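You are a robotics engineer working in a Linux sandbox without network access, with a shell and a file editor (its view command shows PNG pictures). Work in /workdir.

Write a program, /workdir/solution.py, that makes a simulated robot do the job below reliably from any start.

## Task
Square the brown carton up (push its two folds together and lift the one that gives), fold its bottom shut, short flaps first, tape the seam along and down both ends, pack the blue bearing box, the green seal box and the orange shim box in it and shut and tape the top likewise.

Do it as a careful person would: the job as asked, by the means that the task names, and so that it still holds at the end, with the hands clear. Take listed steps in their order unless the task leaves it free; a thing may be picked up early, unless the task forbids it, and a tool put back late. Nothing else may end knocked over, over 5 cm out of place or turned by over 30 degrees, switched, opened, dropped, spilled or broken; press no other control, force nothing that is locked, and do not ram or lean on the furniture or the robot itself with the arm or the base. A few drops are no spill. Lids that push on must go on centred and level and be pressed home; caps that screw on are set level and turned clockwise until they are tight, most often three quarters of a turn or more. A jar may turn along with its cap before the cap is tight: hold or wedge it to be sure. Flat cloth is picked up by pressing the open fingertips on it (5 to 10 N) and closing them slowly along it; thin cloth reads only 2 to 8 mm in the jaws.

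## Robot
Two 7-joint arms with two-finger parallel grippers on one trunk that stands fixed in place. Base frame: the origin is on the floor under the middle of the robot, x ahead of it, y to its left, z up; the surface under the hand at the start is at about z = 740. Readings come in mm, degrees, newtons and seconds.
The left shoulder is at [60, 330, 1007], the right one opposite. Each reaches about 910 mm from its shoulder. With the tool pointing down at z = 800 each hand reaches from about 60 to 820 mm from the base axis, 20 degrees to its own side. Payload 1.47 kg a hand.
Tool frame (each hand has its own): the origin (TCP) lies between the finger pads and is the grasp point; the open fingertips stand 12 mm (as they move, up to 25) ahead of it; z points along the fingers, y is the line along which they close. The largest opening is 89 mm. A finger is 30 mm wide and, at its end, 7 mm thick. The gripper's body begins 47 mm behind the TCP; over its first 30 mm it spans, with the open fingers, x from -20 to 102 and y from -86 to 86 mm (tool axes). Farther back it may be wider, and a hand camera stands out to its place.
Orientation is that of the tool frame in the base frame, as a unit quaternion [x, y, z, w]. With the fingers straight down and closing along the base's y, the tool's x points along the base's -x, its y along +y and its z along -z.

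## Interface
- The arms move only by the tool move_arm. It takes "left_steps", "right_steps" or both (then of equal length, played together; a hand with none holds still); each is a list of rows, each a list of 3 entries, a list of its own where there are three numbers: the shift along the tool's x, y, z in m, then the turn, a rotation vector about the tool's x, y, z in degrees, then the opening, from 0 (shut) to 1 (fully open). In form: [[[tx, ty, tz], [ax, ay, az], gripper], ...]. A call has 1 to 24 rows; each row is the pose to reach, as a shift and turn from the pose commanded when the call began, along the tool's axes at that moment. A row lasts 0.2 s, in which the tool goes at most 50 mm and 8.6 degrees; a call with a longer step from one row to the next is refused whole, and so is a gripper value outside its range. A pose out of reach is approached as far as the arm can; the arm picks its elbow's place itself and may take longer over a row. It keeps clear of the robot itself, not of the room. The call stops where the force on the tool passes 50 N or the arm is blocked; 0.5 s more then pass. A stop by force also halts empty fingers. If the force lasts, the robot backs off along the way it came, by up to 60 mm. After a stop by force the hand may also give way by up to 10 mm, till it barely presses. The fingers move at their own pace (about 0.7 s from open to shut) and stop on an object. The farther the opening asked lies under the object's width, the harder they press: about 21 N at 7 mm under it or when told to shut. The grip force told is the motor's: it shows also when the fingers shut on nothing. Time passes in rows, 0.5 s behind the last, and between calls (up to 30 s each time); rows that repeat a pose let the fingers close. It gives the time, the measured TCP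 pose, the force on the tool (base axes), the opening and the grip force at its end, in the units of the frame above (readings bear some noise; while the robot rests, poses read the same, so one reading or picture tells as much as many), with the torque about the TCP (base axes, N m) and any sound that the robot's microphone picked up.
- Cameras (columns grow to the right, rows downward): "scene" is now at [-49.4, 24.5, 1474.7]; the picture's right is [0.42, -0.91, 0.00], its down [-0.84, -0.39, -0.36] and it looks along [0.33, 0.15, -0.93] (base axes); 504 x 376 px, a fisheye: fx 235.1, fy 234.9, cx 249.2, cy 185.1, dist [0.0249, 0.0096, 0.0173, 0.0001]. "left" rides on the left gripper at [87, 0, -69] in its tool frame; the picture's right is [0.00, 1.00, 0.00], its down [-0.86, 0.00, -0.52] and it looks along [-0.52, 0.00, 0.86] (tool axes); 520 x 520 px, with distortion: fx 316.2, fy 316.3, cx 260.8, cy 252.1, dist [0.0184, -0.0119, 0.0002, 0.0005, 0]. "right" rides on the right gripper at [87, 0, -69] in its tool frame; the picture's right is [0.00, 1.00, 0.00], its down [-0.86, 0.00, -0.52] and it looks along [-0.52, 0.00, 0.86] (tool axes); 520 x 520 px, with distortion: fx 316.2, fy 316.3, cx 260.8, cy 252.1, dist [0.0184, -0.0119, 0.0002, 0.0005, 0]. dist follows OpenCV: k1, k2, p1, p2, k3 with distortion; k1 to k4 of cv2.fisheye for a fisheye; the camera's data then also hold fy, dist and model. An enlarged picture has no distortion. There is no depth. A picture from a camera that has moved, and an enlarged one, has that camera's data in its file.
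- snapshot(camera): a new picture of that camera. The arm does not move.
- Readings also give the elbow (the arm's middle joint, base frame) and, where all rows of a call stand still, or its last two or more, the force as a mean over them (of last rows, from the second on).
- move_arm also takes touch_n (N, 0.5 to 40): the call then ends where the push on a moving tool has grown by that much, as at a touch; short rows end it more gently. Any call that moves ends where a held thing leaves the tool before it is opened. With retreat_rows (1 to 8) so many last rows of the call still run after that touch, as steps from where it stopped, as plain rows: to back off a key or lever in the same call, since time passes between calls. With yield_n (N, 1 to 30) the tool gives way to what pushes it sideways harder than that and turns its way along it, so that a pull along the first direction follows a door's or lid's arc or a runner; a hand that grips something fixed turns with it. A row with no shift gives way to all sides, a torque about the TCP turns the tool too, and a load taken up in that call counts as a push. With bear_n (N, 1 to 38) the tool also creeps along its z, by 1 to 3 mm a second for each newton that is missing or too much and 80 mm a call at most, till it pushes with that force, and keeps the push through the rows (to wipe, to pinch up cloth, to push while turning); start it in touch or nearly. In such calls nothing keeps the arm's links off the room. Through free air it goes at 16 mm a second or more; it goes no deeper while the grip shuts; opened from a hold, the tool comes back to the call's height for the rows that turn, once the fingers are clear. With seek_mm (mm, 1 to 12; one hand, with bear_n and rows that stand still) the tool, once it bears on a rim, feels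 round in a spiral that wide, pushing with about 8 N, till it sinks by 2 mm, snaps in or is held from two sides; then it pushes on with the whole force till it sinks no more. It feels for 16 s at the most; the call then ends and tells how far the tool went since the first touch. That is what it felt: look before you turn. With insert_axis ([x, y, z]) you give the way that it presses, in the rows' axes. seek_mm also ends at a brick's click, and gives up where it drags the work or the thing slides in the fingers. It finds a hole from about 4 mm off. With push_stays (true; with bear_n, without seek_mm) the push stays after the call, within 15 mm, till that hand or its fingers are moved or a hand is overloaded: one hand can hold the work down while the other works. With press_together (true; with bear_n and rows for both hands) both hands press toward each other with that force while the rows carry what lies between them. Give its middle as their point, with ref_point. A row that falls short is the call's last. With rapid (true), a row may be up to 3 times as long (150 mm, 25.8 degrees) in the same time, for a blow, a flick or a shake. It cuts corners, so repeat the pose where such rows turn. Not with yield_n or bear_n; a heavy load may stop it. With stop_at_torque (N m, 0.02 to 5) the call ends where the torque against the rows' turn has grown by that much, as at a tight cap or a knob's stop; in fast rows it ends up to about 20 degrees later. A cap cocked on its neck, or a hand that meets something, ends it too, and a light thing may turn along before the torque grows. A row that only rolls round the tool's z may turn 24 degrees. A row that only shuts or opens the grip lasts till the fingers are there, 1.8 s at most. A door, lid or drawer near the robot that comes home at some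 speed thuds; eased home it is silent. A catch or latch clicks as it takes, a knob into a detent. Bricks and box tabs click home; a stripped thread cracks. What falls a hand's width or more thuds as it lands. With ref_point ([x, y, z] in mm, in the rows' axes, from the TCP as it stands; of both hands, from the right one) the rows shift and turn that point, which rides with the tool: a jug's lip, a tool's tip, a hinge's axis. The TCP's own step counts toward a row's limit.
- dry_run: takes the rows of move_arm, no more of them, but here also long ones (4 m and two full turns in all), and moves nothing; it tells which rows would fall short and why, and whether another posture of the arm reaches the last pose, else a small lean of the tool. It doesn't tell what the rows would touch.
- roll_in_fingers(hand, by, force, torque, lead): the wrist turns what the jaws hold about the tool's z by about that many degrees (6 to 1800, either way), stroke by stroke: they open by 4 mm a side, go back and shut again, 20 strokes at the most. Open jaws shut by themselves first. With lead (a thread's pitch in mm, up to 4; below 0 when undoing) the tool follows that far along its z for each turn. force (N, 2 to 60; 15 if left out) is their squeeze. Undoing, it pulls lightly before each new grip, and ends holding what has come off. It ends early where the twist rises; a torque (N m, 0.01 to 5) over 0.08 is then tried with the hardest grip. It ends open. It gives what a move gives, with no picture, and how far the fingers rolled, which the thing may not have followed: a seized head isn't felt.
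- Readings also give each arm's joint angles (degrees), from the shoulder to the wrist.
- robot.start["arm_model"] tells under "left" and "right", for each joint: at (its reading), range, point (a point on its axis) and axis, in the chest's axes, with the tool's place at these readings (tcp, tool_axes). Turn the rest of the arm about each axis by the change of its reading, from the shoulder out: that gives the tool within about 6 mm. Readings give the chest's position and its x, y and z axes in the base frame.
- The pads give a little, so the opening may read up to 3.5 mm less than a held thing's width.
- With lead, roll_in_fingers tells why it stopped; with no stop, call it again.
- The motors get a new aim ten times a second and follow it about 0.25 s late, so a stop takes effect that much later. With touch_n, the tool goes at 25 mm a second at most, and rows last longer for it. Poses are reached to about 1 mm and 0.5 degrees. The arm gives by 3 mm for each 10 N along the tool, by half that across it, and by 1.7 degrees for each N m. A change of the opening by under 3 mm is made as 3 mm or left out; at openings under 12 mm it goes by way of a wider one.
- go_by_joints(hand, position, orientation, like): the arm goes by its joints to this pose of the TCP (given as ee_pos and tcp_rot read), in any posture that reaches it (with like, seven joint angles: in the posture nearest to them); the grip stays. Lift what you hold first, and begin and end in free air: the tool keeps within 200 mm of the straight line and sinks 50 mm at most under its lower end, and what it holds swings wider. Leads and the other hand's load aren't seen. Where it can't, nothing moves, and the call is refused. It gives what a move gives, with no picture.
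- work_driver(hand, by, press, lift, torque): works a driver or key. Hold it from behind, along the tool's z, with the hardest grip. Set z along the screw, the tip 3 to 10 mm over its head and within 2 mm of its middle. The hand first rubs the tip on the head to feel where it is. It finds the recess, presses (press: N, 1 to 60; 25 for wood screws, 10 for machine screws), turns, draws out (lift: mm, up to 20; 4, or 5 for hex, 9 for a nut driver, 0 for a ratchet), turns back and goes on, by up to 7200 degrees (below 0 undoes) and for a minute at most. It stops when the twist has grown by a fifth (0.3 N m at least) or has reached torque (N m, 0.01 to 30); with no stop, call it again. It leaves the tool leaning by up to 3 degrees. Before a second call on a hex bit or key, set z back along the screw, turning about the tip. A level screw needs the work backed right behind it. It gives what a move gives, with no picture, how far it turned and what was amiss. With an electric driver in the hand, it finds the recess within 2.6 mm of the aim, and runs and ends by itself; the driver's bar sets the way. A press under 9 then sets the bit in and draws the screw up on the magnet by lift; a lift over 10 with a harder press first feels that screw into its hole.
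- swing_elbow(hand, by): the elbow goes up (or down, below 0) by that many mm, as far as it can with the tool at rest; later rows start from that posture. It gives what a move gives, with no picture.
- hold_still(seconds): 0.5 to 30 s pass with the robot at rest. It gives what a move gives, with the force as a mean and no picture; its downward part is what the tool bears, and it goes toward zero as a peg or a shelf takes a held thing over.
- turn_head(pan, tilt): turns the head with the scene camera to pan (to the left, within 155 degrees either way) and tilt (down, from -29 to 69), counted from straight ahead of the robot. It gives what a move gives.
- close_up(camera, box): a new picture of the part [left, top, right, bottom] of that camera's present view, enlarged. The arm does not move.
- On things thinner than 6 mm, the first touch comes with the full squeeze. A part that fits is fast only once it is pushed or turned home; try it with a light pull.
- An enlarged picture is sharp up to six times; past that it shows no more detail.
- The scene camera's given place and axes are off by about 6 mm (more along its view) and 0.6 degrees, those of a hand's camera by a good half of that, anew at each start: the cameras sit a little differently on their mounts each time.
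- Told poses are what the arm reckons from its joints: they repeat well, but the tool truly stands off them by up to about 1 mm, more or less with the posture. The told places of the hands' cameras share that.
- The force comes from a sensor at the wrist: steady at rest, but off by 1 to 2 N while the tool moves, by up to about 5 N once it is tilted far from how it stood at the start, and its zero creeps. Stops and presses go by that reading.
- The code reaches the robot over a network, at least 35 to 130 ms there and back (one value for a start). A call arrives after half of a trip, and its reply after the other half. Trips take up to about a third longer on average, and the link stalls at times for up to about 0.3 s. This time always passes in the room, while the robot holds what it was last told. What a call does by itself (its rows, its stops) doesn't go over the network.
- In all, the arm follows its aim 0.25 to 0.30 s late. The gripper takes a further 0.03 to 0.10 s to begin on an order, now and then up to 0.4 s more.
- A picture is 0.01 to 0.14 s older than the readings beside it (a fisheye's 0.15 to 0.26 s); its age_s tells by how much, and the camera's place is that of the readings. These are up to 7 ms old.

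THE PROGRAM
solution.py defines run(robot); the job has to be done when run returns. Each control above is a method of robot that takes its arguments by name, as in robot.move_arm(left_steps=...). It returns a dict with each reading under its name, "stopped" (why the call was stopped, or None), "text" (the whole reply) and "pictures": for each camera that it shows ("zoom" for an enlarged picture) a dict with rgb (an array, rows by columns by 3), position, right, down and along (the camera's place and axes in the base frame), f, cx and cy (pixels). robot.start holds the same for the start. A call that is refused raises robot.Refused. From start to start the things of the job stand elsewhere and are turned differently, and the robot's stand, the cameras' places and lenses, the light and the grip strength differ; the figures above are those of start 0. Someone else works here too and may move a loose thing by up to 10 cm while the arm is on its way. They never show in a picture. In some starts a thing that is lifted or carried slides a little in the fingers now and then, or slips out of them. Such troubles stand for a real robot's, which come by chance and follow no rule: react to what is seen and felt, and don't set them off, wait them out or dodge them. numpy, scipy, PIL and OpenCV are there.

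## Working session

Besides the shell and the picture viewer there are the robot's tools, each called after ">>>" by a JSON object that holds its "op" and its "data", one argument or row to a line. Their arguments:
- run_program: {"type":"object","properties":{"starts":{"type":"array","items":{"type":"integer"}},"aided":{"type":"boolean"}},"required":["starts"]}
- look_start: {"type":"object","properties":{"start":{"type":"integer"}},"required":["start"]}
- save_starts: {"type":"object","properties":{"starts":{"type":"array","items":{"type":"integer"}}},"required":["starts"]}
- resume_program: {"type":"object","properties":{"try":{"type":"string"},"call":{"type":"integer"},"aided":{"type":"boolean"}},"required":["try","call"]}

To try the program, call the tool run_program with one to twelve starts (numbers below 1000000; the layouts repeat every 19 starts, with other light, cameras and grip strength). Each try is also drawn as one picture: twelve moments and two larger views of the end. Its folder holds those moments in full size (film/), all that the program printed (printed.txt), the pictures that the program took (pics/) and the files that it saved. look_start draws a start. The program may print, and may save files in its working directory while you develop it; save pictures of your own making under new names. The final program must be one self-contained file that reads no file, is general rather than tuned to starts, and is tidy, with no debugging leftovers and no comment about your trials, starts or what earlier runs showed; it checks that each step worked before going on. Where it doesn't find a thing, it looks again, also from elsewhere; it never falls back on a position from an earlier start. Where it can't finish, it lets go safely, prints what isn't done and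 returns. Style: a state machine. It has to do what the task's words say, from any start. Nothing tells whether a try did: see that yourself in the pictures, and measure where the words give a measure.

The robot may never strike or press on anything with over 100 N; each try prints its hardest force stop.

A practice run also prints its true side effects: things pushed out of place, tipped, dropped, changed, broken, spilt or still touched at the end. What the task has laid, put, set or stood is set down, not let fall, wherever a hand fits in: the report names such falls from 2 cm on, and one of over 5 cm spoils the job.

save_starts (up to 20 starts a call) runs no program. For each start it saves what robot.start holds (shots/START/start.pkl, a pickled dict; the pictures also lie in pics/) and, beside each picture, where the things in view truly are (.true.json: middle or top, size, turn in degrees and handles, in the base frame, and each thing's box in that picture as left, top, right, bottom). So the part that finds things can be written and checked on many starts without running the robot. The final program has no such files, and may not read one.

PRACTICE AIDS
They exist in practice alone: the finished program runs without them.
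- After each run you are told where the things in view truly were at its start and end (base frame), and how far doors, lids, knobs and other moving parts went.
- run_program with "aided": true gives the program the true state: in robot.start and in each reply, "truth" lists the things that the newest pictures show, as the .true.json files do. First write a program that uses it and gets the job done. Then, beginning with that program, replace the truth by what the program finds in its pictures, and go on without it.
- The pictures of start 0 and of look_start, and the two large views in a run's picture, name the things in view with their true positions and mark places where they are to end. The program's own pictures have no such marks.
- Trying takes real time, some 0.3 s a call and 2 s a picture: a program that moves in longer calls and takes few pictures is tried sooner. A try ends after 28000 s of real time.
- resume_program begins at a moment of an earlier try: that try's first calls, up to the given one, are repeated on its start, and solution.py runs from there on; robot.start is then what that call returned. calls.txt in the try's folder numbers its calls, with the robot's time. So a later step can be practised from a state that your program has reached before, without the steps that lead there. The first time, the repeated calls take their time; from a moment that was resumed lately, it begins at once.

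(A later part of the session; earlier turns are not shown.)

```bash
cd /workdir && cat src/e_job.py
```

```text
class Roller:
    """Guides the gun's roller over the seam's line.  Points are (along, up, tilt) from the middle of the top."""

    def __init__(self, body, place, top, held):
        self.body, self.place, self.top, self.held = body, place, top, held
        self.weight = body.force("right")
        self.point = GUN_READY
        self.shift = np.zeros(3)        # by how much the carton was felt to lie elsewhere

    def move(self, *points, **options):
        self.point = points[-1]
        poses = [taping(self.place, self.top, self.held, *(point + self.shift)) for point in points]
        return self.body.move(right=poses, **options)

    def roll(self, *point, facing, least, step=5):
        """Rolls on to a point of a face that leans by `facing` from the top, and bears there with `least` N."""
        normal = UP * cos(facing) - heading(self.place.yaw) * sin(facing)
        give = 0.35 + 0.8 * sin(point[2] - facing) ** 2      # mm to the N
        for _ in range(8):
            self.move(point, step=step, turn=4, dwell=2)
            felt = (self.body.force("right") - self.weight) @ normal
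            self.shift += np.array([sin(facing), cos(facing), 0]) * np.clip((felt - least - 2.5) * give, -2.5, 4)
            if felt > least:
                return
        raise Trouble("the roller does not reach the carton")

    def roll_off(self, start, up, tilt):
        """Rolls on till the roller drops over the end of the top, and takes that as the end's place."""
        for along in range(start, start + 45, 4):
            self.move((along, up, tilt), step=4, dwell=2)
            if (self.body.force("right") - self.weight)[2] < 2.5:
                self.shift[0] += along - (LENGTH / 2 + 10)
                return
        raise Trouble("the end of the carton is not felt")

    def come_off(self):
        along, up, tilt = self.point
        self.shift[:] = 0
        self.move((math.copysign(160, along), up, min(tilt, 36)) if up < 5 else (along, 36, tilt), step=8)

    def go_back(self):
        along, _, tilt = self.point
        self.move((along, 36, tilt), *(point for point in ((100, 36, 20), (-60, 36, 5)) if point[0] < along), GUN_READY)
        self.body.swivel("right", READY_POSTURE)


# ---------------------------------------------------------------- the job

# The carton's shapes in the order of the job, each with the state that goes on from it and the side being shut.
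Stage = namedtuple("Stage", "state side solids")
STAGES = [Stage("align", "bottom", FLAT), Stage("stand", "bottom", LYING),
          Stage("fold_short", "bottom", standing(HINGE["bottom"], 0, 0)),
          Stage("fold_long", "bottom", standing(HINGE["bottom"], 90, 0)),
          Stage("turn_to_gun", "bottom", standing(HINGE["bottom"], 90, 50)),
          Stage("check_tape", "bottom", standing(HINGE["bottom"], 90, 90)),
          Stage("set_on_bottom", "top", ON_ITS_SIDE),
          Stage("pack", "top", standing(HINGE["top"], 0, 0)),
          Stage("fold_long", "top", standing(HINGE["top"], 90, 0)),
          Stage("turn_to_gun", "top", standing(HINGE["top"], 90, 50)),
          Stage("check_tape", "top", standing(HINGE["top"], 90, 90))]
ROLLS_OVER = ("stand", "check_tape", "set_on_bottom")      # from these it may also tip into the next shape by itself
# After trouble a state is begun again, unless another one is named here.
FALL_BACK = {"clear": "find_boxes", "square": "stand", "hold_flaps": "turn_to_gun", "lift_gun": "park_gun",
             "tape": "park_gun", "lay_gun_down": "park_gun", "turn_upright": "check_tape"}


class Job:
    """Each state looks, acts, checks, and returns the name of the next state."""

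    def __init__(self, robot):
        self.body = Body(robot)
        self.eyes = Eyes(self.body)
        self.side = "bottom"        # the side of the carton that is being shut
        self.home = None            # where the carton is worked on
        self.flat = self.carton = self.gun = self.gun_home = None
        self.gun_lost = False       # whether it has to be searched for
        self.leaflet = None         # the footprint of what stands at the table's back
        self.boxes = {}             # those on the table
        self.packed = {}            # those seen in the carton
        self.views = []             # the newest pictures of the carton from its two ends
        self.roller = None          # while the gun is at the carton
        self.tape_whole = False     # whether the tape was last laid in one piece
        self.way_back = []          # poses on which the hand that holds something can lay it down

    @property
    def top(self):
        return HINGE[self.side] + 2

    # ---- looking

    def search(self, name, find, x, y):
        """Looks for a thing from the head, first around a point, then from above with each hand."""
        self.lift_hands(1000 if self.carton else 900)
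        self.body.prepare_both([PARK])
        for spot in ((x, y), (540, 230), (520, -90), (570, -450)):
            found = find(self.eyes.scene(*spot))
            if found:
                return found
        for hand, y in (("left", 280), ("left", 40), ("right", -200), ("right", -450)):
            self.body.prepare(**{hand: [overhead(580, y, 1080)]})
            found = find(self.eyes.hand(hand))
            self.body.prepare_both([PARK])
            if found:
                return found
        raise NotSeen(f"the {name} is nowhere to be seen")

    def box_on_table(self, view, colour):
        carton = [Box(*self.carton, (LENGTH, WIDTH))] if self.carton else []
        return find_box(view, colour, lambda point: apart(point, self.gun) > 150
                        and all(gap(Box(*point, 0, (0, 0)), footprint) > 10 for footprint in carton))

    def search_box(self, colour):
        self.boxes[colour] = self.search(f"{colour} box", lambda view: self.box_on_table(view, colour), 540, 230)

    def see_packed(self):
        """Looks into the carton from above.  A box that isn't where it was set is first looked for on the table."""
        self.lift_hands(985)
        self.body.prepare(right=[PARK[1]], left=[overhead(self.carton.x, self.carton.y, 1000)])
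        view, floor = self.eyes.hand("left", slack=2), Box(*self.carton, (LENGTH, WIDTH))
        for colour in [colour for colour in BOX_SIZES if colour not in self.boxes]:
            box = find_box(view, colour, lambda point: gap(Box(*point, 0, (0, 0)), floor) < -15, least=0.25)
            if not (box and colour in self.packed and apart(box, self.packed[colour]) < 30):
                self.packed.pop(colour, None)
                try:
                    self.search_box(colour)
                    continue
                except NotSeen:
                    if box is None:
                        raise
            self.packed[colour] = box

    def match_carton(self, stages, place):
        """(stage, place) that fits the hands' pictures best, the first stage in doubt; or (None, None)."""
        self.views = [self.eyes.hand(hand, slack=4) for hand in HANDS]
        sights = [(view, view.mask("brown")) for view in self.views]
        around = [Place(place.x + x, place.y + y, place.yaw + turn)
                  for x in range(-100, 101, 50) for y in range(-100, 101, 50) for turn in (-25, 0, 25)]
        for starts, span, least in (([place], (24, 24, 0, 9), 0.55), (around, (30, 30, 0, 14), 0.45)):
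            fits = [(stage, *best_fit(sights, stage.solids, starts, span)) for stage in stages]
            stage, found, quality = max(fits, key=lambda fit: fit[2] + 0.05 * (fit[0] is stages[0]))
            if quality > least:
                return stage, found
        return None, None

    def see_flat(self):
        for _ in range(3):
            expected = self.flat
            self.body.prepare_both([at_ends(expected._replace(yaw=-90), 200, 950)])
            self.flat = self.match_carton(STAGES[:1], expected)[1] or self.search("carton", find_flat, *expected[:2])
            if apart(self.flat, expected) < 30:
                return self.flat
        raise Trouble("the flat carton does not stay where it is seen")

    def see_carton(self, state):
        """Where the erected carton is.  If it isn't in the shape for a state, the job goes on from the one it has."""
        i = [stage[:2] for stage in STAGES].index((state, self.side))
        stages = STAGES[i:i + 2] + STAGES[i - 1:i]
        for _ in range(3):
            expected = self.carton
            self.body.prepare_both([at_ends(expected, 213, self.top + 98)])
            stage, found = self.match_carton(stages, expected)
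            self.carton = found or self.search(
                "carton", lambda view: find_erected(view, [stage.solids for stage in stages], expected), *expected[:2])
            if stage is STAGES[0]:
                self.flat, self.carton = found, None
                raise Redirect("align")
            if found and apart(found, expected) < 30:
                if stage is stages[0] or (stage is not stages[-1] and state not in ROLLS_OVER):
                    return found
                self.side = stage.side
                raise Redirect(stage.state)
        raise Trouble("the carton does not stay where it is seen")

    def see_gun(self, way):
        """The right hand comes to hover over the gun, ready for way(gun), a list of poses from the grip on."""
        for attempt in range(5):
            if self.gun_lost:
                self.gun, self.gun_lost = self.search("tape gun", find_gun, *self.gun[:2]), False
            if attempt < 2 and self.gun_home and self.gun_cramped():
                self.drag_gun()
                continue
            expected, path = self.gun, way(self.gun)
            self.body.prepare(right=hovering(path[0]) + path)
            found = find_gun(self.eyes.hand("right"), expected.rest)
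            self.gun, self.gun_lost = found or expected, found is None
            if found and found.rest == expected.rest and near(found, expected, 25, 25):
                return found
        raise Trouble("the tape gun does not stay where it is seen")

    # ---- shared moves

    def lift_hands(self, z=1000):
        low = {hand: [above(pose, z, hand)] for hand, pose in self.body.pose.items() if pose.p[2] < z - 5}
        if low:
            self.body.move(**low)

    def grasp(self, hand, pose, opening, width, name, askew=0):
        """The open fingers go down round a thing, gently, and close on it.  Askew, it seems so many mm wider."""
        body = self.body
        body.move(**{hand: [raised(pose, 45)._replace(grip=opening)]}, step=30, dwell=1)
        if body.move(**{hand: [pose._replace(grip=opening)]}, step=5, touch=5):
            raise Trouble(f"a finger touched down beside the {name}")
        body.set_grip(hand, pose.grip)
        if not width - 5 < body.width(hand) < width + 3 + askew:
            body.set_grip(hand, min(1, (max(width, body.width(hand)) + 12) / FULL_OPENING))
            raise Trouble(f"the fingers did not close on the {name}")
        body.holds[hand], self.way_back = body.width(hand), []

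    def release(self, hand, grip):
        self.body.holds[hand] = False
        self.body.set_grip(hand, grip)

    # ---- the carton

    def clamp_and_carry(self, goal, heights, turn=False, lift=6, lean=32):
        """Both hands clamp the end walls and take the carton to a place; a turn rolls it over by a quarter."""
        start, body = self.carton, self.body

        def hold(f, squeeze, up=0):
            z = heights[0] * cos(90 * f) + heights[1] * sin(90 * f) if turn else heights[0]
            return clamping(between(start, goal, f), TABLE + z + up, 90 * f - 45 if turn else 0, squeeze, lean)

        come, way = [hold(0, -50, 60), hold(0, -25)], [hold(f, 4, lift) for f in np.linspace(0, 1, 13 if turn else 7)]
        z = max(body.pose["left"].p[2], 950)
        body.prepare_both([at_ends(start, 213, z)] + come + way + [hold(1, -55, 60), at_ends(goal, 213, z)])
        body.approach_both(come)
        body.both([hold(0, -7)], step=10)
        body.both([hold(0, 4)], step=2.5, dwell=2)
        clamped = (body.force("right") - body.force("left")) @ heading(start.yaw) > 2
        if clamped:
            body.both(way, step=12)
            body.both([hold(1, 4)], step=3, dwell=1)
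            self.carton = goal
        body.both([hold(clamped, -10)], step=3)
        body.both([hold(clamped, -35), hold(clamped, -55, 60)], step=25)
        self.lift_hands(950)
        if not clamped:
            raise Trouble("the hands did not get hold of the carton")

    def carry(self, goal):
        """The hands lean clear of the flaps; less so where the right one would not reach the carton's end."""
        end = at(self.carton, 0) + heading(self.carton.yaw) * (LENGTH / 2 + 150)
        lean = np.interp(apart(end, SHOULDERS["right"]), [620, 680], [32, 14])
        height = HINGE[self.side] - TABLE - (48 if self.side == "bottom" else 35)
        self.clamp_and_carry(goal, [height], lift=4, lean=lean)

    def bring_to(self, goal, mm, degrees):
        """True if the standing carton is at a place already; else it is carried there."""
        if near(self.carton, goal, mm, degrees):
            return True
        self.carry(goal)
        return False

    def bring_to_gun(self):
        """On a slant before the robot the right arm can draw the gun over the carton."""
        return self.bring_to(Place(self.home.x, -28, -60), 10, 3)

    def fold(self, poses, angles, springs_to, seconds):
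        """Pushes a pair of flaps in and holds them till their creases set.  Returns the angle that was reached."""
        place, z, body = self.carton, HINGE[self.side], self.body
        close, u = poses(place, z, 0, 20), heading(place.yaw)
        come = [[pose._replace(p=pose.p - d * 130) for pose, d in zip(close, (u, -u))], close]
        push = {angle: poses(place, z, angle) for angle in angles}
        body.prepare_both([at_ends(place, 213, z + 100)] + come + list(push.values()))
        body.approach_both(come)
        body.both(list(push.values()), step=8, touch=14)
        reached = min(angles, key=lambda angle: body.off("left", push[angle][0]))
        body.call("hold_still", seconds=seconds if reached > springs_to else 0.5)
        felt = min(np.linalg.norm(body.force(hand)) for hand in HANDS)
        leave = [poses(place, z, angle, 3) for angle in angles[::-1] if springs_to <= angle <= reached] or [close]
        body.both(leave, step=10)
        body.both([both_raised(leave[-1], 70)], step=25)
        if felt < 1:
            raise Trouble("a flap was not felt")
        return reached

    # ---- the small boxes

    def flat_home(self):
        return self.home._replace(y=self.home.y - FRONT_TO_MIDDLE)

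    def work_area(self):
        """Footprints that the carton and the low parts of the hands will cover."""
        way = drag_path(self.flat, self.flat_home()) if self.flat else []
        return [Box(self.home.x, -60, 0, (290, 440))] + [Box(*on, (FLAT_LENGTH + 30, FLAT_WIDTH + 30)) for on in way]
< truncated lines 288-427 >
...se

    def put_gun_down(self):
        body = self.body
        if self.roller:
            self.roller.come_off()
            body.move(left=[raised(body.pose["left"], 40), beside_seam(self.carton, self.top)])
            self.roller.go_back()
            self.roller = None
        if self.way_back:
            nearest = min(range(len(self.way_back)), key=lambda i: body.off("right", self.way_back[i]))
            body.move(right=self.way_back[nearest:], dwell=1)
        self.release("right", 0.5)
        body.move(right=leaving(body.pose["right"]))

    # ---- states

    def survey(self):
        self.eyes.aim_head(0, 50)
        self.gun = self.search("tape gun", find_gun, 570, -450)
        rough = self.search("carton", find_flat, 520, -90)
        depth = free_depth(self.eyes.scene(650, -50))
        for colour in BOX_SIZES:
            self.search_box(colour)
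        self.body.prepare(left=[overhead(660, 130, 1075)], right=[overhead(660, -300, 1075)])
        self.flat = self.match_carton(STAGES[:1], rough)[1] or rough
        error = at(rough, 0) - at(self.flat, 0)
        if np.linalg.norm(error) < 35:
            self.eyes.scene_error += error
            depth -= error[0]
            for colour, box in self.boxes.items():
                self.boxes[colour] = box._replace(x=box.x - error[0], y=box.y - error[1])
        self.home, self.leaflet = Place(min(488, depth - 165), -30, -90), Box(depth + 100, -65, 0, (200, 530))
        return "park_gun"

    def park_gun(self):
        """Slides the gun out of the carton's way, to where it is best lifted from."""
        if not self.slide_gun(GUN_STAND):
            return "park_gun"
        self.gun_home = self.gun_home or self.gun
        if self.carton is None:
            return "clear"
        return "check_tape" if self.tape_whole else "turn_to_gun"

    def find_boxes(self):
        for colour in BOX_SIZES:
            self.search_box(colour)
        return "clear"

    def clear(self):
        """Moves the boxes that are in the way."""
        blocking = sorted(self.boxes_in_the_way(), key=lambda colour: -self.boxes[colour].y)
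        if not blocking:
            return "align"
        if not any(map(self.move_box, blocking + [colour for colour in self.boxes if colour not in blocking])):
            raise Trouble("a box that is in the way can't be gripped")
        return "clear"

    def align(self):
        """Drags the flat carton, pressed under the fingertips, to lie square before the robot."""
        flat, goal, body = self.see_flat(), self.flat_home(), self.body
        turn = wrap(goal.yaw - flat.yaw)
        if self.boxes_in_the_way():
            return "clear"
        if near(flat, goal, 15, 5):
            return "square"
        way = drag_path(flat, goal)[:1 + int(6 * min(1, 48 / max(1, abs(turn))))]
        skew = -90 - (way[0].yaw + way[-1].yaw) / 2
        lines = [place._replace(yaw=place.yaw + skew) for place in way]
        body.prepare_both([pressing(lines[0], 930), *(pressing(line, TABLE) for line in lines),
                           pressing(lines[-1], 930)])
        body.both([pressing(lines[0], TABLE + 60)])
        body.approach_both([pressing(lines[0], TABLE + 14)])
        for z in (4, 2.5, 1, -0.5, -2):
            body.both([pressing(lines[0], TABLE + z)], step=4, dwell=2)
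            if min(body.force(hand)[2] for hand in HANDS) > 6:
                break
        body.both([pressing(line, TABLE + z) for line in lines[1:]], step=12, turn=4, dwell=1)
        self.flat = way[-1]
        body.both([pressing(lines[-1], TABLE + 20)], step=8)
        self.lift_hands(930)
        return "align"

    def square(self):
        """Pushes the folds together, lifts the one that gives, and bends the creases well past square."""
        flat, body, u = self.flat, self.body, heading(self.flat.yaw)
        place = self.carton = Place(*(at(flat, 0) - u * FRONT_TO_MIDDLE)[:2], flat.yaw)
        outside = squaring(place, 2, -9)
        rising = [squaring(place, *step) for step in ((5, 11), (8, 11), (12, 11), (16, 11), (20, 9))]
        lifting = [squaring(place, *step) for step in ((25, 6), (30, 4), (35, 3), (40, 2))]
        bending = [squaring(place, angle, 2, np.interp(angle, [40, 90, 135], [0, 25, 53]))
                   for angle in np.linspace(45, 134, 12)]
        easing = [squaring(place, angle, 2, np.interp(angle, [95, 128], [4, 44]))
                  for angle in (128, 120, 112, 104, 98, 95)]
        body.prepare_both([at_ends(flat, 200, 950), outside] + lifting + bending + easing)
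        body.both([both_raised(outside, 60)])
        body.approach_both([both_raised(outside, 3)])
        body.both([outside], step=3)
        body.both([squaring(place, 2, 11)], step=3, dwell=2)
        if (body.force("right") - body.force("left")) @ u < 8:
            body.both([outside], step=5)
            raise Trouble("the carton's folds were not felt")
        body.both(rising, step=5)
        body.both(lifting, step=7)
        body.both(bending, step=12, turn=4, dwell=12)
        body.both(easing, step=12, turn=4, dwell=2)
        left, right = easing[-1]
        body.move(left=[left._replace(p=left.p - u * 9)], step=2)
        body.move(left=[left._replace(p=left.p - u * 30 + UP * 20)], step=4,
                  right=[right._replace(p=right.p + u * out + UP * up) for out, up in ((8, 10), (30, 20))])
        self.lift_hands(950)
        return "stand"

    def stand(self):
        """Turns the squared carton bottom up."""
        self.see_carton("stand")
        self.flat = None
        self.clamp_and_carry(self.home, (WIDTH / 2, FLAT_WIDTH / 2), turn=True, lift=10)
        return "fold_short"

    def fold_short(self):
        """Folds the short flaps far down inside, so that they spring back no further than level."""
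        state = "fold_short" if self.side == "bottom" else "pack"
        self.see_carton(state)
        if not self.bring_to(self.home, 40, 15):
            return state
        if self.fold(on_short_flaps, np.linspace(0, 152, 13), springs_to=60, seconds=18) < 120:
            raise Trouble("a short flap met something")
        return "fold_long"

    def fold_long(self):
        """Folds the long flaps; if they catch on the short ones' edges, those are folded again."""
        self.see_carton("fold_long")
        if not self.bring_to(self.home, 14, 4):
            return "fold_long"
        if self.fold(on_long_flaps, np.linspace(0, 94, 11), springs_to=25, seconds=3) > 70:
            return "turn_to_gun"
        self.see_carton("fold_long")
        self.fold(on_short_flaps, np.linspace(0, 152, 13), springs_to=60, seconds=30)
        return "fold_long"

    def turn_to_gun(self):
        self.see_carton("turn_to_gun")
        return "hold_flaps" if self.bring_to_gun() else "turn_to_gun"

    def hold_flaps(self):
        """The left hand presses both long flaps shut."""
        place, top, body, self.tape_whole = self.carton, self.top, self.body, False
        press = [on_seam(place, top, *step) for step in ((50, 0.75), (30, 0.75), (15, 0.65), (3, 0.55), (-6, 0.55))]
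        aside = beside_seam(place, top)
        body.prepare(left=[on_seam(place, top, 90, 0.75), press[-1], aside, beside_seam(place, top, 70, 58, -7), aside])
        if body.move(left=press, step=4, dwell=2, touch=20) or body.force("left")[2] < 2:
            raise Trouble("the flaps were not felt to shut under the left hand")
        return "lift_gun"

    def lift_gun(self):
        body, lift = self.body, gun_lift()
        found = self.see_gun(lambda gun: [on_gun(gun)] + lift)
        if found.rest != HUB_UP or not near(found, GUN_STAND, 40, 20):
            raise Trouble("the tape gun has left its stand")
        if body.force("left")[2] < 2:
            raise Trouble("the left hand no longer holds the flaps")
        self.grasp("right", on_gun(found), 0.5, HANDLE_WIDTH, "tape gun")
        first = handle_in_jaws(self.eyes.hand("right"), body.measured("right"))
        body.move(right=lift[:1], step=20, turn=6)
        self.gun, self.gun_lost, self.way_back = GUN_STAND, True, lift[::-1]
        body.call("swing_elbow", hand="right", by=200)
        body.move(right=lift[1:] + [taping(self.carton, self.top, GUN_GRIP, *GUN_READY)])
        body.swivel("right", READY_POSTURE)
        now = handle_in_jaws(self.eyes.hand("right"), body.measured("right"))
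        slip = np.zeros(3) if first is None or now is None else now - first
        self.roller = Roller(body, self.carton, self.top, GUN_GRIP + slip)
        return "tape"

    def tape(self):
        """Draws the gun up one end, along the seam and down the other end, and cuts the tape by tipping it."""
        place, top, body, roller = self.carton, self.top, self.body, self.roller
        body.heard = ""
        roller.move((-150, 40, -30), (-150, -LEG, -40), (-135, -LEG, -40))
        roller.roll(-119, -LEG, -40, facing=-90, least=5.5, step=4)
        roller.roll(-119, -25, -40, facing=-90, least=5)
        roller.move((-119, -4, -40), step=5)
        if "rip" not in body.heard:
            raise Trouble("the tape does not take hold")
        body.heard = ""
        roller.move((-121, 5, -30), step=3)
        roller.roll(-118, 10, -18, facing=-30, least=1.5, step=3)
        roller.roll(-109, 11, -8, facing=0, least=5)
        roller.shift[0] = 0
        for point in ((-64, 11, 4), (-27, 11, 9)):
            roller.roll(*point, facing=0, least=5)
        body.move(left=[on_seam(place, top, 9, 0.55)], step=4)
        body.move(left=[on_seam(place, top, 60, 0.55, along=85), beside_seam(place, top)])
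        roller.roll(-25, 10, 9, facing=0, least=5)
        for point in ((8, 10, 14), (40, 10, 20), (68, 10, 32), (86, 10, 43)):
            roller.roll(*point, facing=0, least=5, step=8)
        roller.roll(96, 10, 55, facing=0, least=5, step=4)
        body.move(left=[beside_seam(place, top, 70, 98, 50), beside_seam(place, top, 70, 58, 15)])
        body.move(left=[beside_seam(place, top, 70, 58, -7)], step=4, dwell=2)
        roller.roll(100, 10, 57, facing=0, least=5, step=4)
        roller.roll_off(108, 9, 58)
        roller.move((129, 3, 58), (127, -8, 58), step=4)
        for up in (-9, -30):
            roller.roll(115, up, 58, facing=90, least=5.2, step=4)
        whole, body.heard = "snap" not in body.heard, ""
        roller.roll(115, -LEG, 58, facing=90, least=5.2, step=4)
        roller.move((121, -LEG, 50), (122, -LEG, 36), turn=2, dwell=3)
        self.tape_whole = whole and "snap" in body.heard
        return "lay_gun_down"

    def lay_gun_down(self):
        self.put_gun_down()
        self.gun_lost = False
        return "check_tape"

    def check_tape(self):
        place = self.see_carton("check_tape")
        if self.tape_whole and all(taped(view, place, self.top, end) for view, end in zip(self.views, (-1, 1))):
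            return "turn_upright" if self.side == "bottom" else "return_gun"
        print(f"check_tape: the {self.side} needs another strip")
        return "hold_flaps" if self.bring_to_gun() else "check_tape"

    def turn_upright(self):
        """Squares the carton to the robot again and rolls it onto its side."""
        if self.bring_to(self.home, 25, 8):
            self.clamp_and_carry(self.home, (FLAT_WIDTH / 2, WIDTH / 2), turn=True, lift=10)
            self.side = "top"
            return "set_on_bottom"
        self.see_carton("check_tape")
        return "turn_upright"

    def set_on_bottom(self):
        self.see_carton("set_on_bottom")
        self.clamp_and_carry(self.home, (WIDTH / 2, WALL / 2 + 6), turn=True, lift=10)
        return "pack"

    def pack(self):
        """Sets the next box into the carton."""
        self.see_carton("pack")
        if not self.bring_to(self.home, 40, 15):
            return "pack"
        self.see_packed()
        colour = next((colour for colour in PACKING if colour not in self.packed), None)
        if colour is None:
            return "fold_short"
        goals, free = packing_places(colour, self.boxes[colour].size, self.carton, self.packed.values())
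        if any(self.pack_box(colour, goal, free) for goal in goals):
            return "pack"
        if not self.move_box(colour):
            self.carry(self.home._replace(y=self.home.y - 100))
            if not self.move_box(colour):
                raise Trouble(f"the {colour} box can't be gripped")
        return "pack"

    def return_gun(self):
        self.lift_hands()
        self.body.prepare(left=[PARK[0]])
        return "hands_clear" if self.slide_gun(self.gun_home) else "return_gun"

    def hands_clear(self):
        self.lift_hands()
        self.body.prepare_both([PARK])
        return "done"

    # ---- after trouble

    def let_go(self):
        """Lays down what a hand holds and takes both hands up out of the way."""
        body = self.body
        if body.holds["left"]:
            body.move(left=[above(body.pose["left"], self.way_back[0].p[2])], step=20)
            body.move(left=self.way_back[:-1] + [raised(self.way_back[-1], 45)], step=30)
            self.set_down(self.way_back[-1], 14)
        if body.holds["right"]:
            self.put_gun_down()
        self.roller = None
        for hand, pose in list(body.pose.items()):
            if pose.p[2] < 1000:
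                with suppress(Trouble):     # as far as it will go
                    body.move(**{hand: [backed(pose, 40)]}, step=10)
        self.lift_hands()


def work(job, state):
    """Runs the states from one on; returns the one that could not be got through, or None."""
    effort = Counter()
    while state != "done":
        effort[state, job.side] += 1
        if effort[state, job.side] > (4 if state == "tape" else 14):
            return state
        try:
            state = getattr(job, state)()
        except Redirect as redirect:
            state = redirect.args[0]
        except Trouble as trouble:
            print(f"{state}: {trouble}")
            effort[state, job.side] += state != "tape"
            if not let_go(job) and any(job.body.holds.values()):
                return state
            state = FALL_BACK.get(state, state)
    return None


def let_go(job):
    for _ in range(3):
        try:
            job.let_go()
            return True
        except Trouble as trouble:
            print(f"letting go: {trouble}")
    return False


def finish(job, state):
    stuck = work(job, state)
    if stuck is None:
        print("Done: the carton is packed and taped.")
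        return
    let_go(job)
    packed = ", ".join(job.packed) or "nothing"
    print(f"Not done: the job stopped at '{stuck}' on the carton's {job.side}; packed: {packed}.")
    if any(job.body.holds.values()):
        print("Not done: a hand still holds what it could not lay down.")
    elif job.gun_home and stuck != "return_gun" and work(job, "return_gun"):
        print("Not done: the tape gun is not back in its place.")


def run(robot):
    finish(Job(robot), "survey")
```

```bash
cd /workdir && sed -n 285,430p src/e_job.py
```

```text
        """Footprints that the carton and the low parts of the hands will cover."""
        way = drag_path(self.flat, self.flat_home()) if self.flat else []
        return [Box(self.home.x, -60, 0, (290, 440))] + [Box(*on, (FLAT_LENGTH + 30, FLAT_WIDTH + 30)) for on in way]

    def boxes_in_the_way(self):
        return [colour for colour, box in self.boxes.items() if any(gap(box, area) < 0 for area in self.work_area())]

    def free_slot(self, colour, grip):
        """The nearest place for a box that is well clear of the work and of the other boxes."""
        box, others = self.boxes[colour], [other for name, other in self.boxes.items() if name != colour]
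        areas = self.work_area()
        slots = [Box(x, y, -grip.turn, box.size) for x in range(460, 651, 10) for y in range(220, 381, 10)]
        for slot in sorted(slots, key=lambda slot: 0.5 * apart(slot, box) + apart(slot, (560, 240))):
            if all(gap(slot, other) > 28 for other in others) and all(gap(slot, area) > 12 for area in areas):
                return slot
        raise Trouble(f"there is no free place for the {colour} box")

    def box_way(self, colour, grips, onward):
        """The first grip that has room and that the arm can follow through, with its poses, or None."""
        box = self.boxes[colour]
        others = [other for name, other in self.boxes.items() if name != colour]
        others += [Box(*self.flat, (FLAT_LENGTH, FLAT_WIDTH))] if self.flat and box.size[2] < 28 else []
        for grip in sorted(grips, key=lambda grip: abs(grip.lean) - min(8, finger_room(box, grip, others))):
            if finger_room(box, grip, others) > 1 and not (self.carton and hand_room(box, grip, self.carton) < 0):
                pose = on_box(box, grip, TABLE, FULL_OPENING)
                path = [above(pose, 985), above(pose, 890), raised(pose, 45), pose] + onward(box, grip)
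                path.append(above(path[-1], 985))
                if self.body.plan("left", path)[0] < 10:
                    return grip, path
        return None

    def take_box(self, colour, grips, onward):
        """Grips a box; returns the grip, or None if none of these will do."""
        for _ in range(4):
            expected, way = self.boxes[colour], self.box_way(colour, grips(self.boxes[colour]), onward)
            if way is None:
                return None
            grip, path = way
            self.body.prepare(left=path)
            self.body.move(left=path[1:2], dwell=1)
            box = self.box_on_table(self.eyes.hand("left"), colour)
            if box is None:
                self.search_box(colour)
                continue
            period = 90 if box.size[0] == box.size[1] else 180
            box = self.boxes[colour] = box._replace(yaw=expected.yaw + wrap(box.yaw - expected.yaw, period))
            if box.size == expected.size and near(box, expected, 15, 12):
                pose = on_box(box, grip, TABLE)
                self.grasp("left", pose, on_box(box, grip, TABLE, 11).grip, across(box, grip), f"{colour} box")
                self.way_back = [above(pose, 985), pose]
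                return grip
            self.body.move(left=path[:1])
        raise Trouble(f"the {colour} box does not stay where it is seen")

    def set_down(self, pose, spare, early=12):
        """Lowers the held box till it stands, which it may do so many mm early, and lets go."""
        self.body.move(left=[raised(pose, -6)], step=5, touch=4)
        if self.body.pose["left"].p[2] > pose.p[2] + early:
            raise Trouble("the box met something on its way down")
        self.release("left", min(1, (self.body.width("left") + spare) / FULL_OPENING))

    def move_box(self, colour):
        """Sets a box on a free place; False if it can't be gripped as things lie."""
        def grips(_):
            return [Grip(turn, 0, lean) for turn in (0, 180, 90, 270) for lean in (0, 20, -20)]

        def onward(box, grip):
            end = on_box(self.free_slot(colour, grip), grip, TABLE)
            return [raised(on_box(box, grip, TABLE), 46), raised(end, 46), raised(end, 10), end]

        grip = self.take_box(colour, grips, onward)
        if grip is None:
            return False
        path, slot = onward(self.boxes[colour], grip), self.free_slot(colour, grip)
        self.body.move(left=path[:-1], step=25)
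        self.boxes[colour], self.way_back = slot, [path[1], path[-1]]
        self.set_down(path[-1], 14)
        self.body.move(left=[above(self.body.pose["left"], 890)], dwell=1)
        self.boxes[colour] = self.box_on_table(self.eyes.hand("left"), colour) or slot
        self.body.move(left=[above(self.body.pose["left"], 985)])
        return True

    def pack_box(self, colour, goal, free):
        """Sets a box at a place in the carton, or on what lies there; False if it can't be gripped for that."""
        def grips(box):
            step = 90 if box.size[0] == box.size[1] else 180
            return [Grip(turn, PACKING[colour][3], 0) for turn in range(0, 360, step)]

        def onward(box, grip):
            end = on_box(Box(goal.x, goal.y, goal.yaw - grip.turn, box.size), grip, TABLE + 2 * CARD)
            return [above(on_box(box, grip, TABLE), 965), above(end, 965), end]

        grip = self.take_box(colour, grips, onward)
        if grip is None:
            return False
        path = onward(self.boxes.pop(colour), grip)
        self.body.move(left=path[:-1], step=30, dwell=1)
        self.way_back = [path[1]] + self.way_back
        self.set_down(path[-1], 8, early=12 if free else 45)
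        self.packed[colour] = goal
        self.body.move(left=[above(self.body.pose["left"], 985)], step=20)
        return True

    # ---- the tape gun

    def gun_cramped(self):
        """Whether the gun has fallen so that its handle is too far off, or too near the carton or the leaflet."""
        hand = Box(*on_handle(self.gun, 1).p[:2], self.gun.yaw, (200, 170))
        handle_up = self.gun.rest.pitch < 0
        things = [self.leaflet] + ([Box(*self.carton, (LENGTH, WIDTH))] if self.carton and not handle_up else [])
        return not near(self.gun, self.gun_home, 30, 15) and apart(self.gun, FREE_SPOT) > 120 and (
            apart(hand, SHOULDERS["right"]) > 750 or any(gap(hand, thing) < 0 for thing in things))

    def drag_gun(self):
        """Presses the fingertips on the gun's roll and draws it toward free ground."""
        gun, body, self.gun_lost = self.gun, self.body, True
        body.prepare(right=[on_roll(gun, 200, 120), on_roll(gun, 70), on_roll(gun, 0), on_roll(gun, 0, 130)])
        touched = body.move(right=[on_roll(gun, 90), on_roll(gun, -12)], step=5, touch=5)
        up = body.pose["right"].p[2] - on_roll(gun, 0).p[2]
        if touched and up < 60:
            body.move(right=[on_roll(gun, up - 13), on_roll(gun, up - 13, 130)], step=8)
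        body.move(right=[above(body.pose["right"], 1030, "right")])

    def slide_gun(self, goal):
        """True if the gun lies at a place already; else it is slid there, or first righted if it has fallen."""
        def way(gun):
            ways = gun_ways(gun, goal)
            return next((way for way in ways
                         if self.body.plan("right", hovering(way[0]) + way + leaving(way[-1]))[0] < 10), ways[0])

        start = self.see_gun(way)
        if start.rest == HUB_UP and near(start, goal, 15, 8):
            return True
        path, width = way(start), HANDLE_HEIGHT if start.rest.roll % 180 else HANDLE_WIDTH
        self.body.prepare(right=hovering(path[0]) + path)
        self.grasp("right", path[0], 0.65, width, "tape gun", askew=10)
        self.gun_home = self.gun_home or start
        self.gun, self.gun_lost = goal, True
        self.body.move(right=path[1:], step=20, turn=6, dwell=1)
        self.release("right", 0.8)
        self.body.move(right=leaving(self.body.pose["right"]))
        self.gun_lost = start.rest != HUB_UP
        return False

    def put_gun_down(self):
        body = self.body
```

```bash
cd /workdir && cat src/d_poses.py
```

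```text
# ---------------------------------------------------------------- poses of the hands

PARK = (Pose(np.array([440.0, 250.0, 1120.0]), axes(-UP, heading(0)), 1),
        Pose(np.array([430.0, -400.0, 1150.0]), axes(-UP, heading(0)), 1))
HINGE = {"bottom": TABLE + FLAP + WALL, "top": TABLE + WALL + 2}     # of the upper flaps, while that side is up
FRONT_TO_MIDDLE = 75.0      # along the flat carton, from the wall that stays on the table to its middle


def drawn_in(hand, pose):
    """A pose, drawn level toward the shoulder where the arm would not reach it."""
    out = (backed(pose, 200).p - SHOULDERS[hand]) * (1, 1, 0)
    return pose._replace(p=pose.p - unit(out) * max(0, np.linalg.norm(out) - 640))


def above(pose, z, hand="left"):
    """A hand at a height over a pose."""
    return drawn_in(hand, raised(pose, z - pose.p[2]))


def overhead(x, y, z):
    """The hand's camera looks straight down at a point."""
    return Pose(np.array([x - 40.0, y, z]), leaning(heading(180), -31), 1)


def at_ends(place, reach, z):
    """Both hands stand off the carton's ends and look at it."""
    u = heading(place.yaw)
    return [drawn_in(hand, Pose(at(place, z) - d * reach, leaning(d, 20), 1)) for hand, d in zip(HANDS, (u, -u))]


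def pressing(place, z):
    """Both hands' fingertips on the flat carton, on a line through its middle."""
    u = heading(place.yaw)
    return [tips_on(at(place, z) - d * 95, UP, leaning(d, 12), 0.35) for d in (u, -u)]


def squaring(place, opened, squeeze, rocked=0):
    """The fingertips on the two folds while the walls are opened, and the whole carton rocked, by these angles."""
    u, rise = heading(place.yaw), opened - rocked
    pivot = at(place, TABLE + CARD) + u * 110
    high = np.interp(opened, [20, 70], [0, 1])
    left = pivot + 220 * (UP * sin(rocked) - u * cos(rocked)) - (1 - high) * UP * 0.9 - high * u * 3
    right = pivot + 150 * (UP * sin(rise) + u * cos(rise)) + high * (u * 3 - UP * 6)
    return [edge_at(left + u * squeeze, leaning(u, max(6, rise - 62)), 0.55),
            edge_at(right - u * squeeze, leaning(-u, 6), 0.55)]


def clamping(place, z, roll, squeeze, lean):
    """The open fingertips on the middles of both end walls."""
    u, up = heading(place.yaw), UP * cos(roll) + heading(place.yaw + 90) * sin(roll)
    return [edge_at(at(place, z) - d * (LENGTH / 2 - squeeze), axes(d * sin(lean) - up * cos(lean), -d), 0.8)
            for d in (u, -u)]


def on_flap(hinge, inward, angle, radius, R, grip, gap):
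    """The fingertips on the outside of a flap that is folded in by an angle."""
    normal, along = UP * sin(angle) - inward * cos(angle), inward * sin(angle) + UP * cos(angle)
    return tips_on(hinge + along * radius, normal, R, grip, gap + CARD / 2)


def on_short_flaps(place, z, angle, gap=0):
    """As the flaps give, the fingertips slide down them, so that they don't lift the carton."""
    u, lean = heading(place.yaw), np.interp(angle, [0, 60, 135, 170], [25, 18, 8, 0])
    middle, radius = at(place, z - SHORT_HINGE_DROP), np.interp(angle, [0, 60, 110], [58, 48, 50])
    return [on_flap(middle - d * (LENGTH - CARD) / 2, d, angle, radius, leaning(d, lean), 0.3, gap) for d in (u, -u)]


def on_long_flaps(place, z, angle, gap=0):
    """The hands stand on a slant to each other, with the fingertips' touching corners in line."""
    lean, radius = np.interp(angle, [0, 60], [8, 22]), np.interp(angle, [0, 20, 40, 60, 94], [66, 58, 52, 51, 56])
    return [on_flap(at(place, z) - heading(yaw) * (WIDTH - CARD) / 2 - heading(yaw + 90) * 4, heading(yaw), angle,
                    radius, leaning(heading(yaw + 45), lean), 0, gap) for yaw in (place.yaw - 90, place.yaw + 90)]


def on_seam(place, top, up, grip, along=55):
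    """The left fingers astride the seam, past its middle."""
    u = heading(place.yaw)
    return tips_on(at(place, top + up) - u * along, UP, leaning(u, 25), grip)


def beside_seam(place, top, along=200, out=120, up=90):
    """The left fingers over the far long flap, clear of the gun; by default, drawn aside from the carton."""
    point = at(place, top + up) - heading(place.yaw) * along + heading(place.yaw + 90) * out
    return tips_on(point, UP, leaning(-heading(place.yaw + 110), 26), 0.5)


def both_raised(pair, by):
    return [raised(pose, by) for pose in pair]


# ---------------------------------------------------------------- the small boxes

GRIP_DEPTH = 14.0
# In the order of packing: the box's middle and the camera's bearing in the carton's axes, and how far toward
# the camera the fingers take the box.  The hand fits into the carton only on a slant.
PACKING = {"blue": (6, 28, -52, 12), "green": (-55, -18, 39, 19), "orange": (61, -26, 135, 19)}
Grip = namedtuple("Grip", "turn offset lean")     # the camera stands `turn` degrees from the box's length


def extent(box, yaw):
    return (box.size[0] * abs(cos(yaw - box.yaw)) + box.size[1] * abs(sin(yaw - box.yaw))) / 2


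def gap(a, b):
    """The room between two footprints; below zero where they overlap."""
    return max(abs((at(a, 0) - at(b, 0)) @ heading(yaw)) - extent(a, yaw) - extent(b, yaw)
               for yaw in (a.yaw, a.yaw + 90, b.yaw, b.yaw + 90))


def across(box, grip):
    return box.size[0] if grip.turn % 180 else box.size[1]


def on_box(box, grip, floor, spare=None):
    """The hand on a box that stands on `floor`: gripping it, or with so many mm to spare."""
    toward, width = heading(box.yaw + grip.turn), across(box, grip)
    z = floor + box.size[2] - GRIP_DEPTH + 15 * abs(sin(grip.lean))
    pose = tips_at(at(box, z) + toward * grip.offset, leaning(-toward, grip.lean), width / FULL_OPENING)
    return pose._replace(grip=min(1, (width + (-8 if spare is None else spare)) / FULL_OPENING))


def finger_room(box, grip, others):
    """The least room that the open fingers have beside other things."""
    yaw = box.yaw + grip.turn
    middles = [at(box, 0) + heading(yaw) * grip.offset + heading(yaw + side) * (across(box, grip) / 2 + 10)
               for side in (90, -90)]
    return min((gap(Box(*middle[:2], yaw, (32 + abs(grip.lean), 10)), other) for middle in middles for other in others),
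               default=math.inf)


def hand_room(box, grip, carton):
    """The room that the gripper's body and its camera have beside the standing carton."""
    middle = at(box, 0) + heading(box.yaw + grip.turn) * (grip.offset + 41 + 100 * sin(grip.lean))
    return gap(Box(*middle[:2], box.yaw + grip.turn, (122 + abs(grip.lean), 160)), Box(*carton, (LENGTH, WIDTH)))


def packing_places(colour, size, carton, inside):
    """(a box's planned place, or else the best of its mirror images; whether they are free).

    The camera stands toward a place's yaw.
    """
    x, y, bearing, offset = PACKING[colour]
    boxes = [Box(*posed(np.array([[x * i, y * j, 0]]), on_table(carton))[0, :2],
                 carton.yaw + j * (bearing if i > 0 else 180 - bearing), size) for j in (1, -1) for i in (1, -1)]
    rooms = [min([0, finger_room(box, Grip(0, offset, 0), inside) + 5] + [gap(box, other) + 1 for other in inside])
             for box in boxes]
    best = [box for box, room in zip(boxes, rooms) if room == max(rooms)]
    return best[:1] if rooms[0] == 0 else best, max(rooms) == 0


def drag_path(flat, goal):
    """Places on the flat carton's way; its far corner never swings out toward the leaflet."""
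    def depth(place):
        return extent(Box(*place, (FLAT_LENGTH, FLAT_WIDTH)), 0)
    shares = np.linspace(0, 1, 7)
    return [place._replace(x=place.x + depth(flat) * (1 - f) + depth(goal) * f - depth(place))
            for f, place in zip(shares, [between(flat, goal, f) for f in shares])]


# ---------------------------------------------------------------- the tape gun

GUN_STAND = Gun(590.0, -482.0, 60.0, HUB_UP)        # where it lies between uses
FREE_SPOT = (560.0, -480.0)                         # where there is room to right it after a fall
GUN_READY = (-190, 60, -35)                         # where its roller waits before the seam: along, up, tilt
READY_POSTURE = np.array([-4.0, 25, -20, 117, -62, -70, 74])    # from this one the elbow stays up all along the seam
LEG = 48.0                                  # how far the tape runs down each end
GUN_GRIP = np.array([0.0, 4.0, 7.0])        # the handle in the jaws: along x, along z, pitch
ROLLER_TO_GRIP = np.array([-183.0, -33.0, 0.0])     # toward the nose, away from the roll, along the roller


def on_gun(place, tilt=0):
    """The hand on the gun's handle, the camera over its tail; tilted, the gun stands on the rim of its roll."""
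    nose = heading(place.yaw)
    turn = rotation(nose, -tilt)
    handle = posed(np.array([[-42.0, HANDLE_Y, max(GUN_MIDDLE * cos(tilt), 24 * cos(tilt) + 82 * sin(tilt))]]),
                   on_table(place))[0]
    return Pose(handle + turn @ UP * GUN_GRIP[1], turn @ leaning(nose, GUN_GRIP[2]), 0)


def gun_point(gun, x, y):
    """Where a point of the gun's middle plane is."""
    return posed(resting(np.array([[x, y, GUN_MIDDLE]]), gun.rest), on_table(gun))[0]


def on_handle(gun, side):
    """The hand upright on the handle, the camera toward the nose (side 1) or the tail (side -1)."""
    point = gun_point(gun, gun.rest.grip, HANDLE_Y)
    point[2] = max(point[2], TABLE + 27) + GUN_GRIP[1]
    return Pose(point, axes(-UP, heading(gun.yaw) * side), 0)


def reaching(pose):
    """A pose of the right hand, leant outward as far as the arm's reach calls for."""
    out = pose.p - SHOULDERS["right"]
    for angle in range(0, 36, 3):
        R = rotation(np.cross(out, UP), angle) @ pose.R
        if np.linalg.norm(out - R[:, 2] * 200) < 660:
            break
    return Pose(pose.p + UP * 0.3 * angle, R, pose.grip)


def sliding(start, goal, side):
    """The hand's way with the gun along the table: first off, then round."""
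    return [reaching(on_handle(Gun(*between(start, goal, f)[:2], between(start, goal, f * f).yaw, start.rest), side))
            for f in np.linspace(0, 1, 5)]


def tipping(gun, side, turn):
    """The hand's way with a gun that stands on edge: to a free place, turning it there, and over till it falls."""
    goal = Gun(*FREE_SPOT, gun.yaw + turn, gun.rest)
    way, sense = sliding(gun, goal, side), -np.sign(gun.rest.roll)
    edge = at(goal, TABLE) - heading(goal.yaw + 90) * sense * 24
    turns = [rotation(heading(goal.yaw), sense * angle) for angle in (15, 30, 42)]
    return way + [Pose(edge + R @ (way[-1].p - edge), R @ way[-1].R, 0) for R in turns]


def turning_over(gun, side):
    """The hand's way with a gun that lies hub down.  Lifted by its tail, it swings in the jaws till it hangs;
    it is then swung a little further, set on its nose and lowered onto its other side."""
    grip, end = on_handle(gun, side), Gun(*FREE_SPOT, GUN_STAND.yaw, HUB_UP._replace(grip=HUB_DOWN.grip))
    last, nose = on_handle(end, -side), heading(end.yaw)
    way = [reaching(grip), drawn_in("right", raised(grip, 260))]
    for f in np.linspace(0.25, 1, 4):
        turn = rotation(UP, wrap(end.yaw + 180 - gun.yaw) * f)
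        way.append(Pose(way[1].p * (1 - f) + (last.p + nose * 250 + UP * 260) * f, turn @ grip.R, 0))
    for ahead, up, lean in ((300, 268, 70), (135, 207, 55), (85, 180, 40), (40, 130, 27), (10, 68, 14), (0, 10, 0)):
        way.append(Pose(last.p + nose * ahead + UP * up, rotation(np.cross(nose, UP), lean) @ last.R, 0))
    return way


def gun_ways(gun, goal):
    """The ways on which the hand can bring the gun nearer to lying hub up at a place."""
    sides = (-1, 1) if wrap(gun.yaw - GUN_STAND.yaw) > 45 else (1, -1)      # the first spares the wrist
    if gun.rest == HUB_UP:
        return [sliding(gun, goal, side) for side in sides]
    if gun.rest == HUB_DOWN:
        return [turning_over(gun, side) for side in sides]
    return [tipping(gun, side, turn) for turn in (0, -30, 30, -60, 60, -90, 90) for side in sides]


def on_roll(gun, up, drawn=0):
    """The fingertips over the gun's roll, pointing away from the free spot, and drawn toward that by some mm."""
    point = gun_point(gun, *HUB) * (1, 1, 0)
    away = unit(point - (*FREE_SPOT, 0))
    pose = tips_on(point + UP * (TABLE + 2 * GUN_MIDDLE + up) - away * drawn, UP, leaning(away, 30), 0.5)
    return reaching(pose)


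def hovering(pose):
    """From high over a grip on the gun, where the camera sees it, down to that grip."""
    pose = pose._replace(grip=1)
    return [reaching(raised(pose._replace(p=pose.p + pose.R[:, 0] * 45), 210)), raised(pose, 45), pose]


def leaving(pose):
    """From a grip on the gun back along the fingers, and up."""
    return [backed(pose, 60), drawn_in("right", raised(backed(pose, 60), 155))]


def gun_lift():
    """From the gun's stand into the air.  The table bears it till its weight can no longer twist it in the jaws."""
    ahead = heading(GUN_STAND.yaw - 78)
    aloft = Pose(np.array([620.0, -440.0, 1020.0]), rotation(ahead, 80) @ axes(ahead, UP), 0)
    return [on_gun(GUN_STAND, tilt) for tilt in (0, 10, 20, 30, 40, 50, 62)] + [aloft]


def taping(place, top, held, along, up, tilt):
    """The gun's roller at a point over the seam's line, its nose pointing down and by `tilt` backward."""
    way = -heading(place.yaw)
    nose, side = -UP * cos(tilt) - way * sin(tilt), way * cos(tilt) - UP * sin(tilt)
    gun = np.column_stack([nose, side, np.cross(nose, side)])
    tool = axes(np.array([sin(held[2]), 0, cos(held[2])]), np.array([-1.0, 0, 0]))
    roller = at(place, top + up) + way * along
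    return Pose(roller + gun @ (ROLLER_TO_GRIP - tool @ [held[0], 0, held[1]]), gun @ tool, 0)
```

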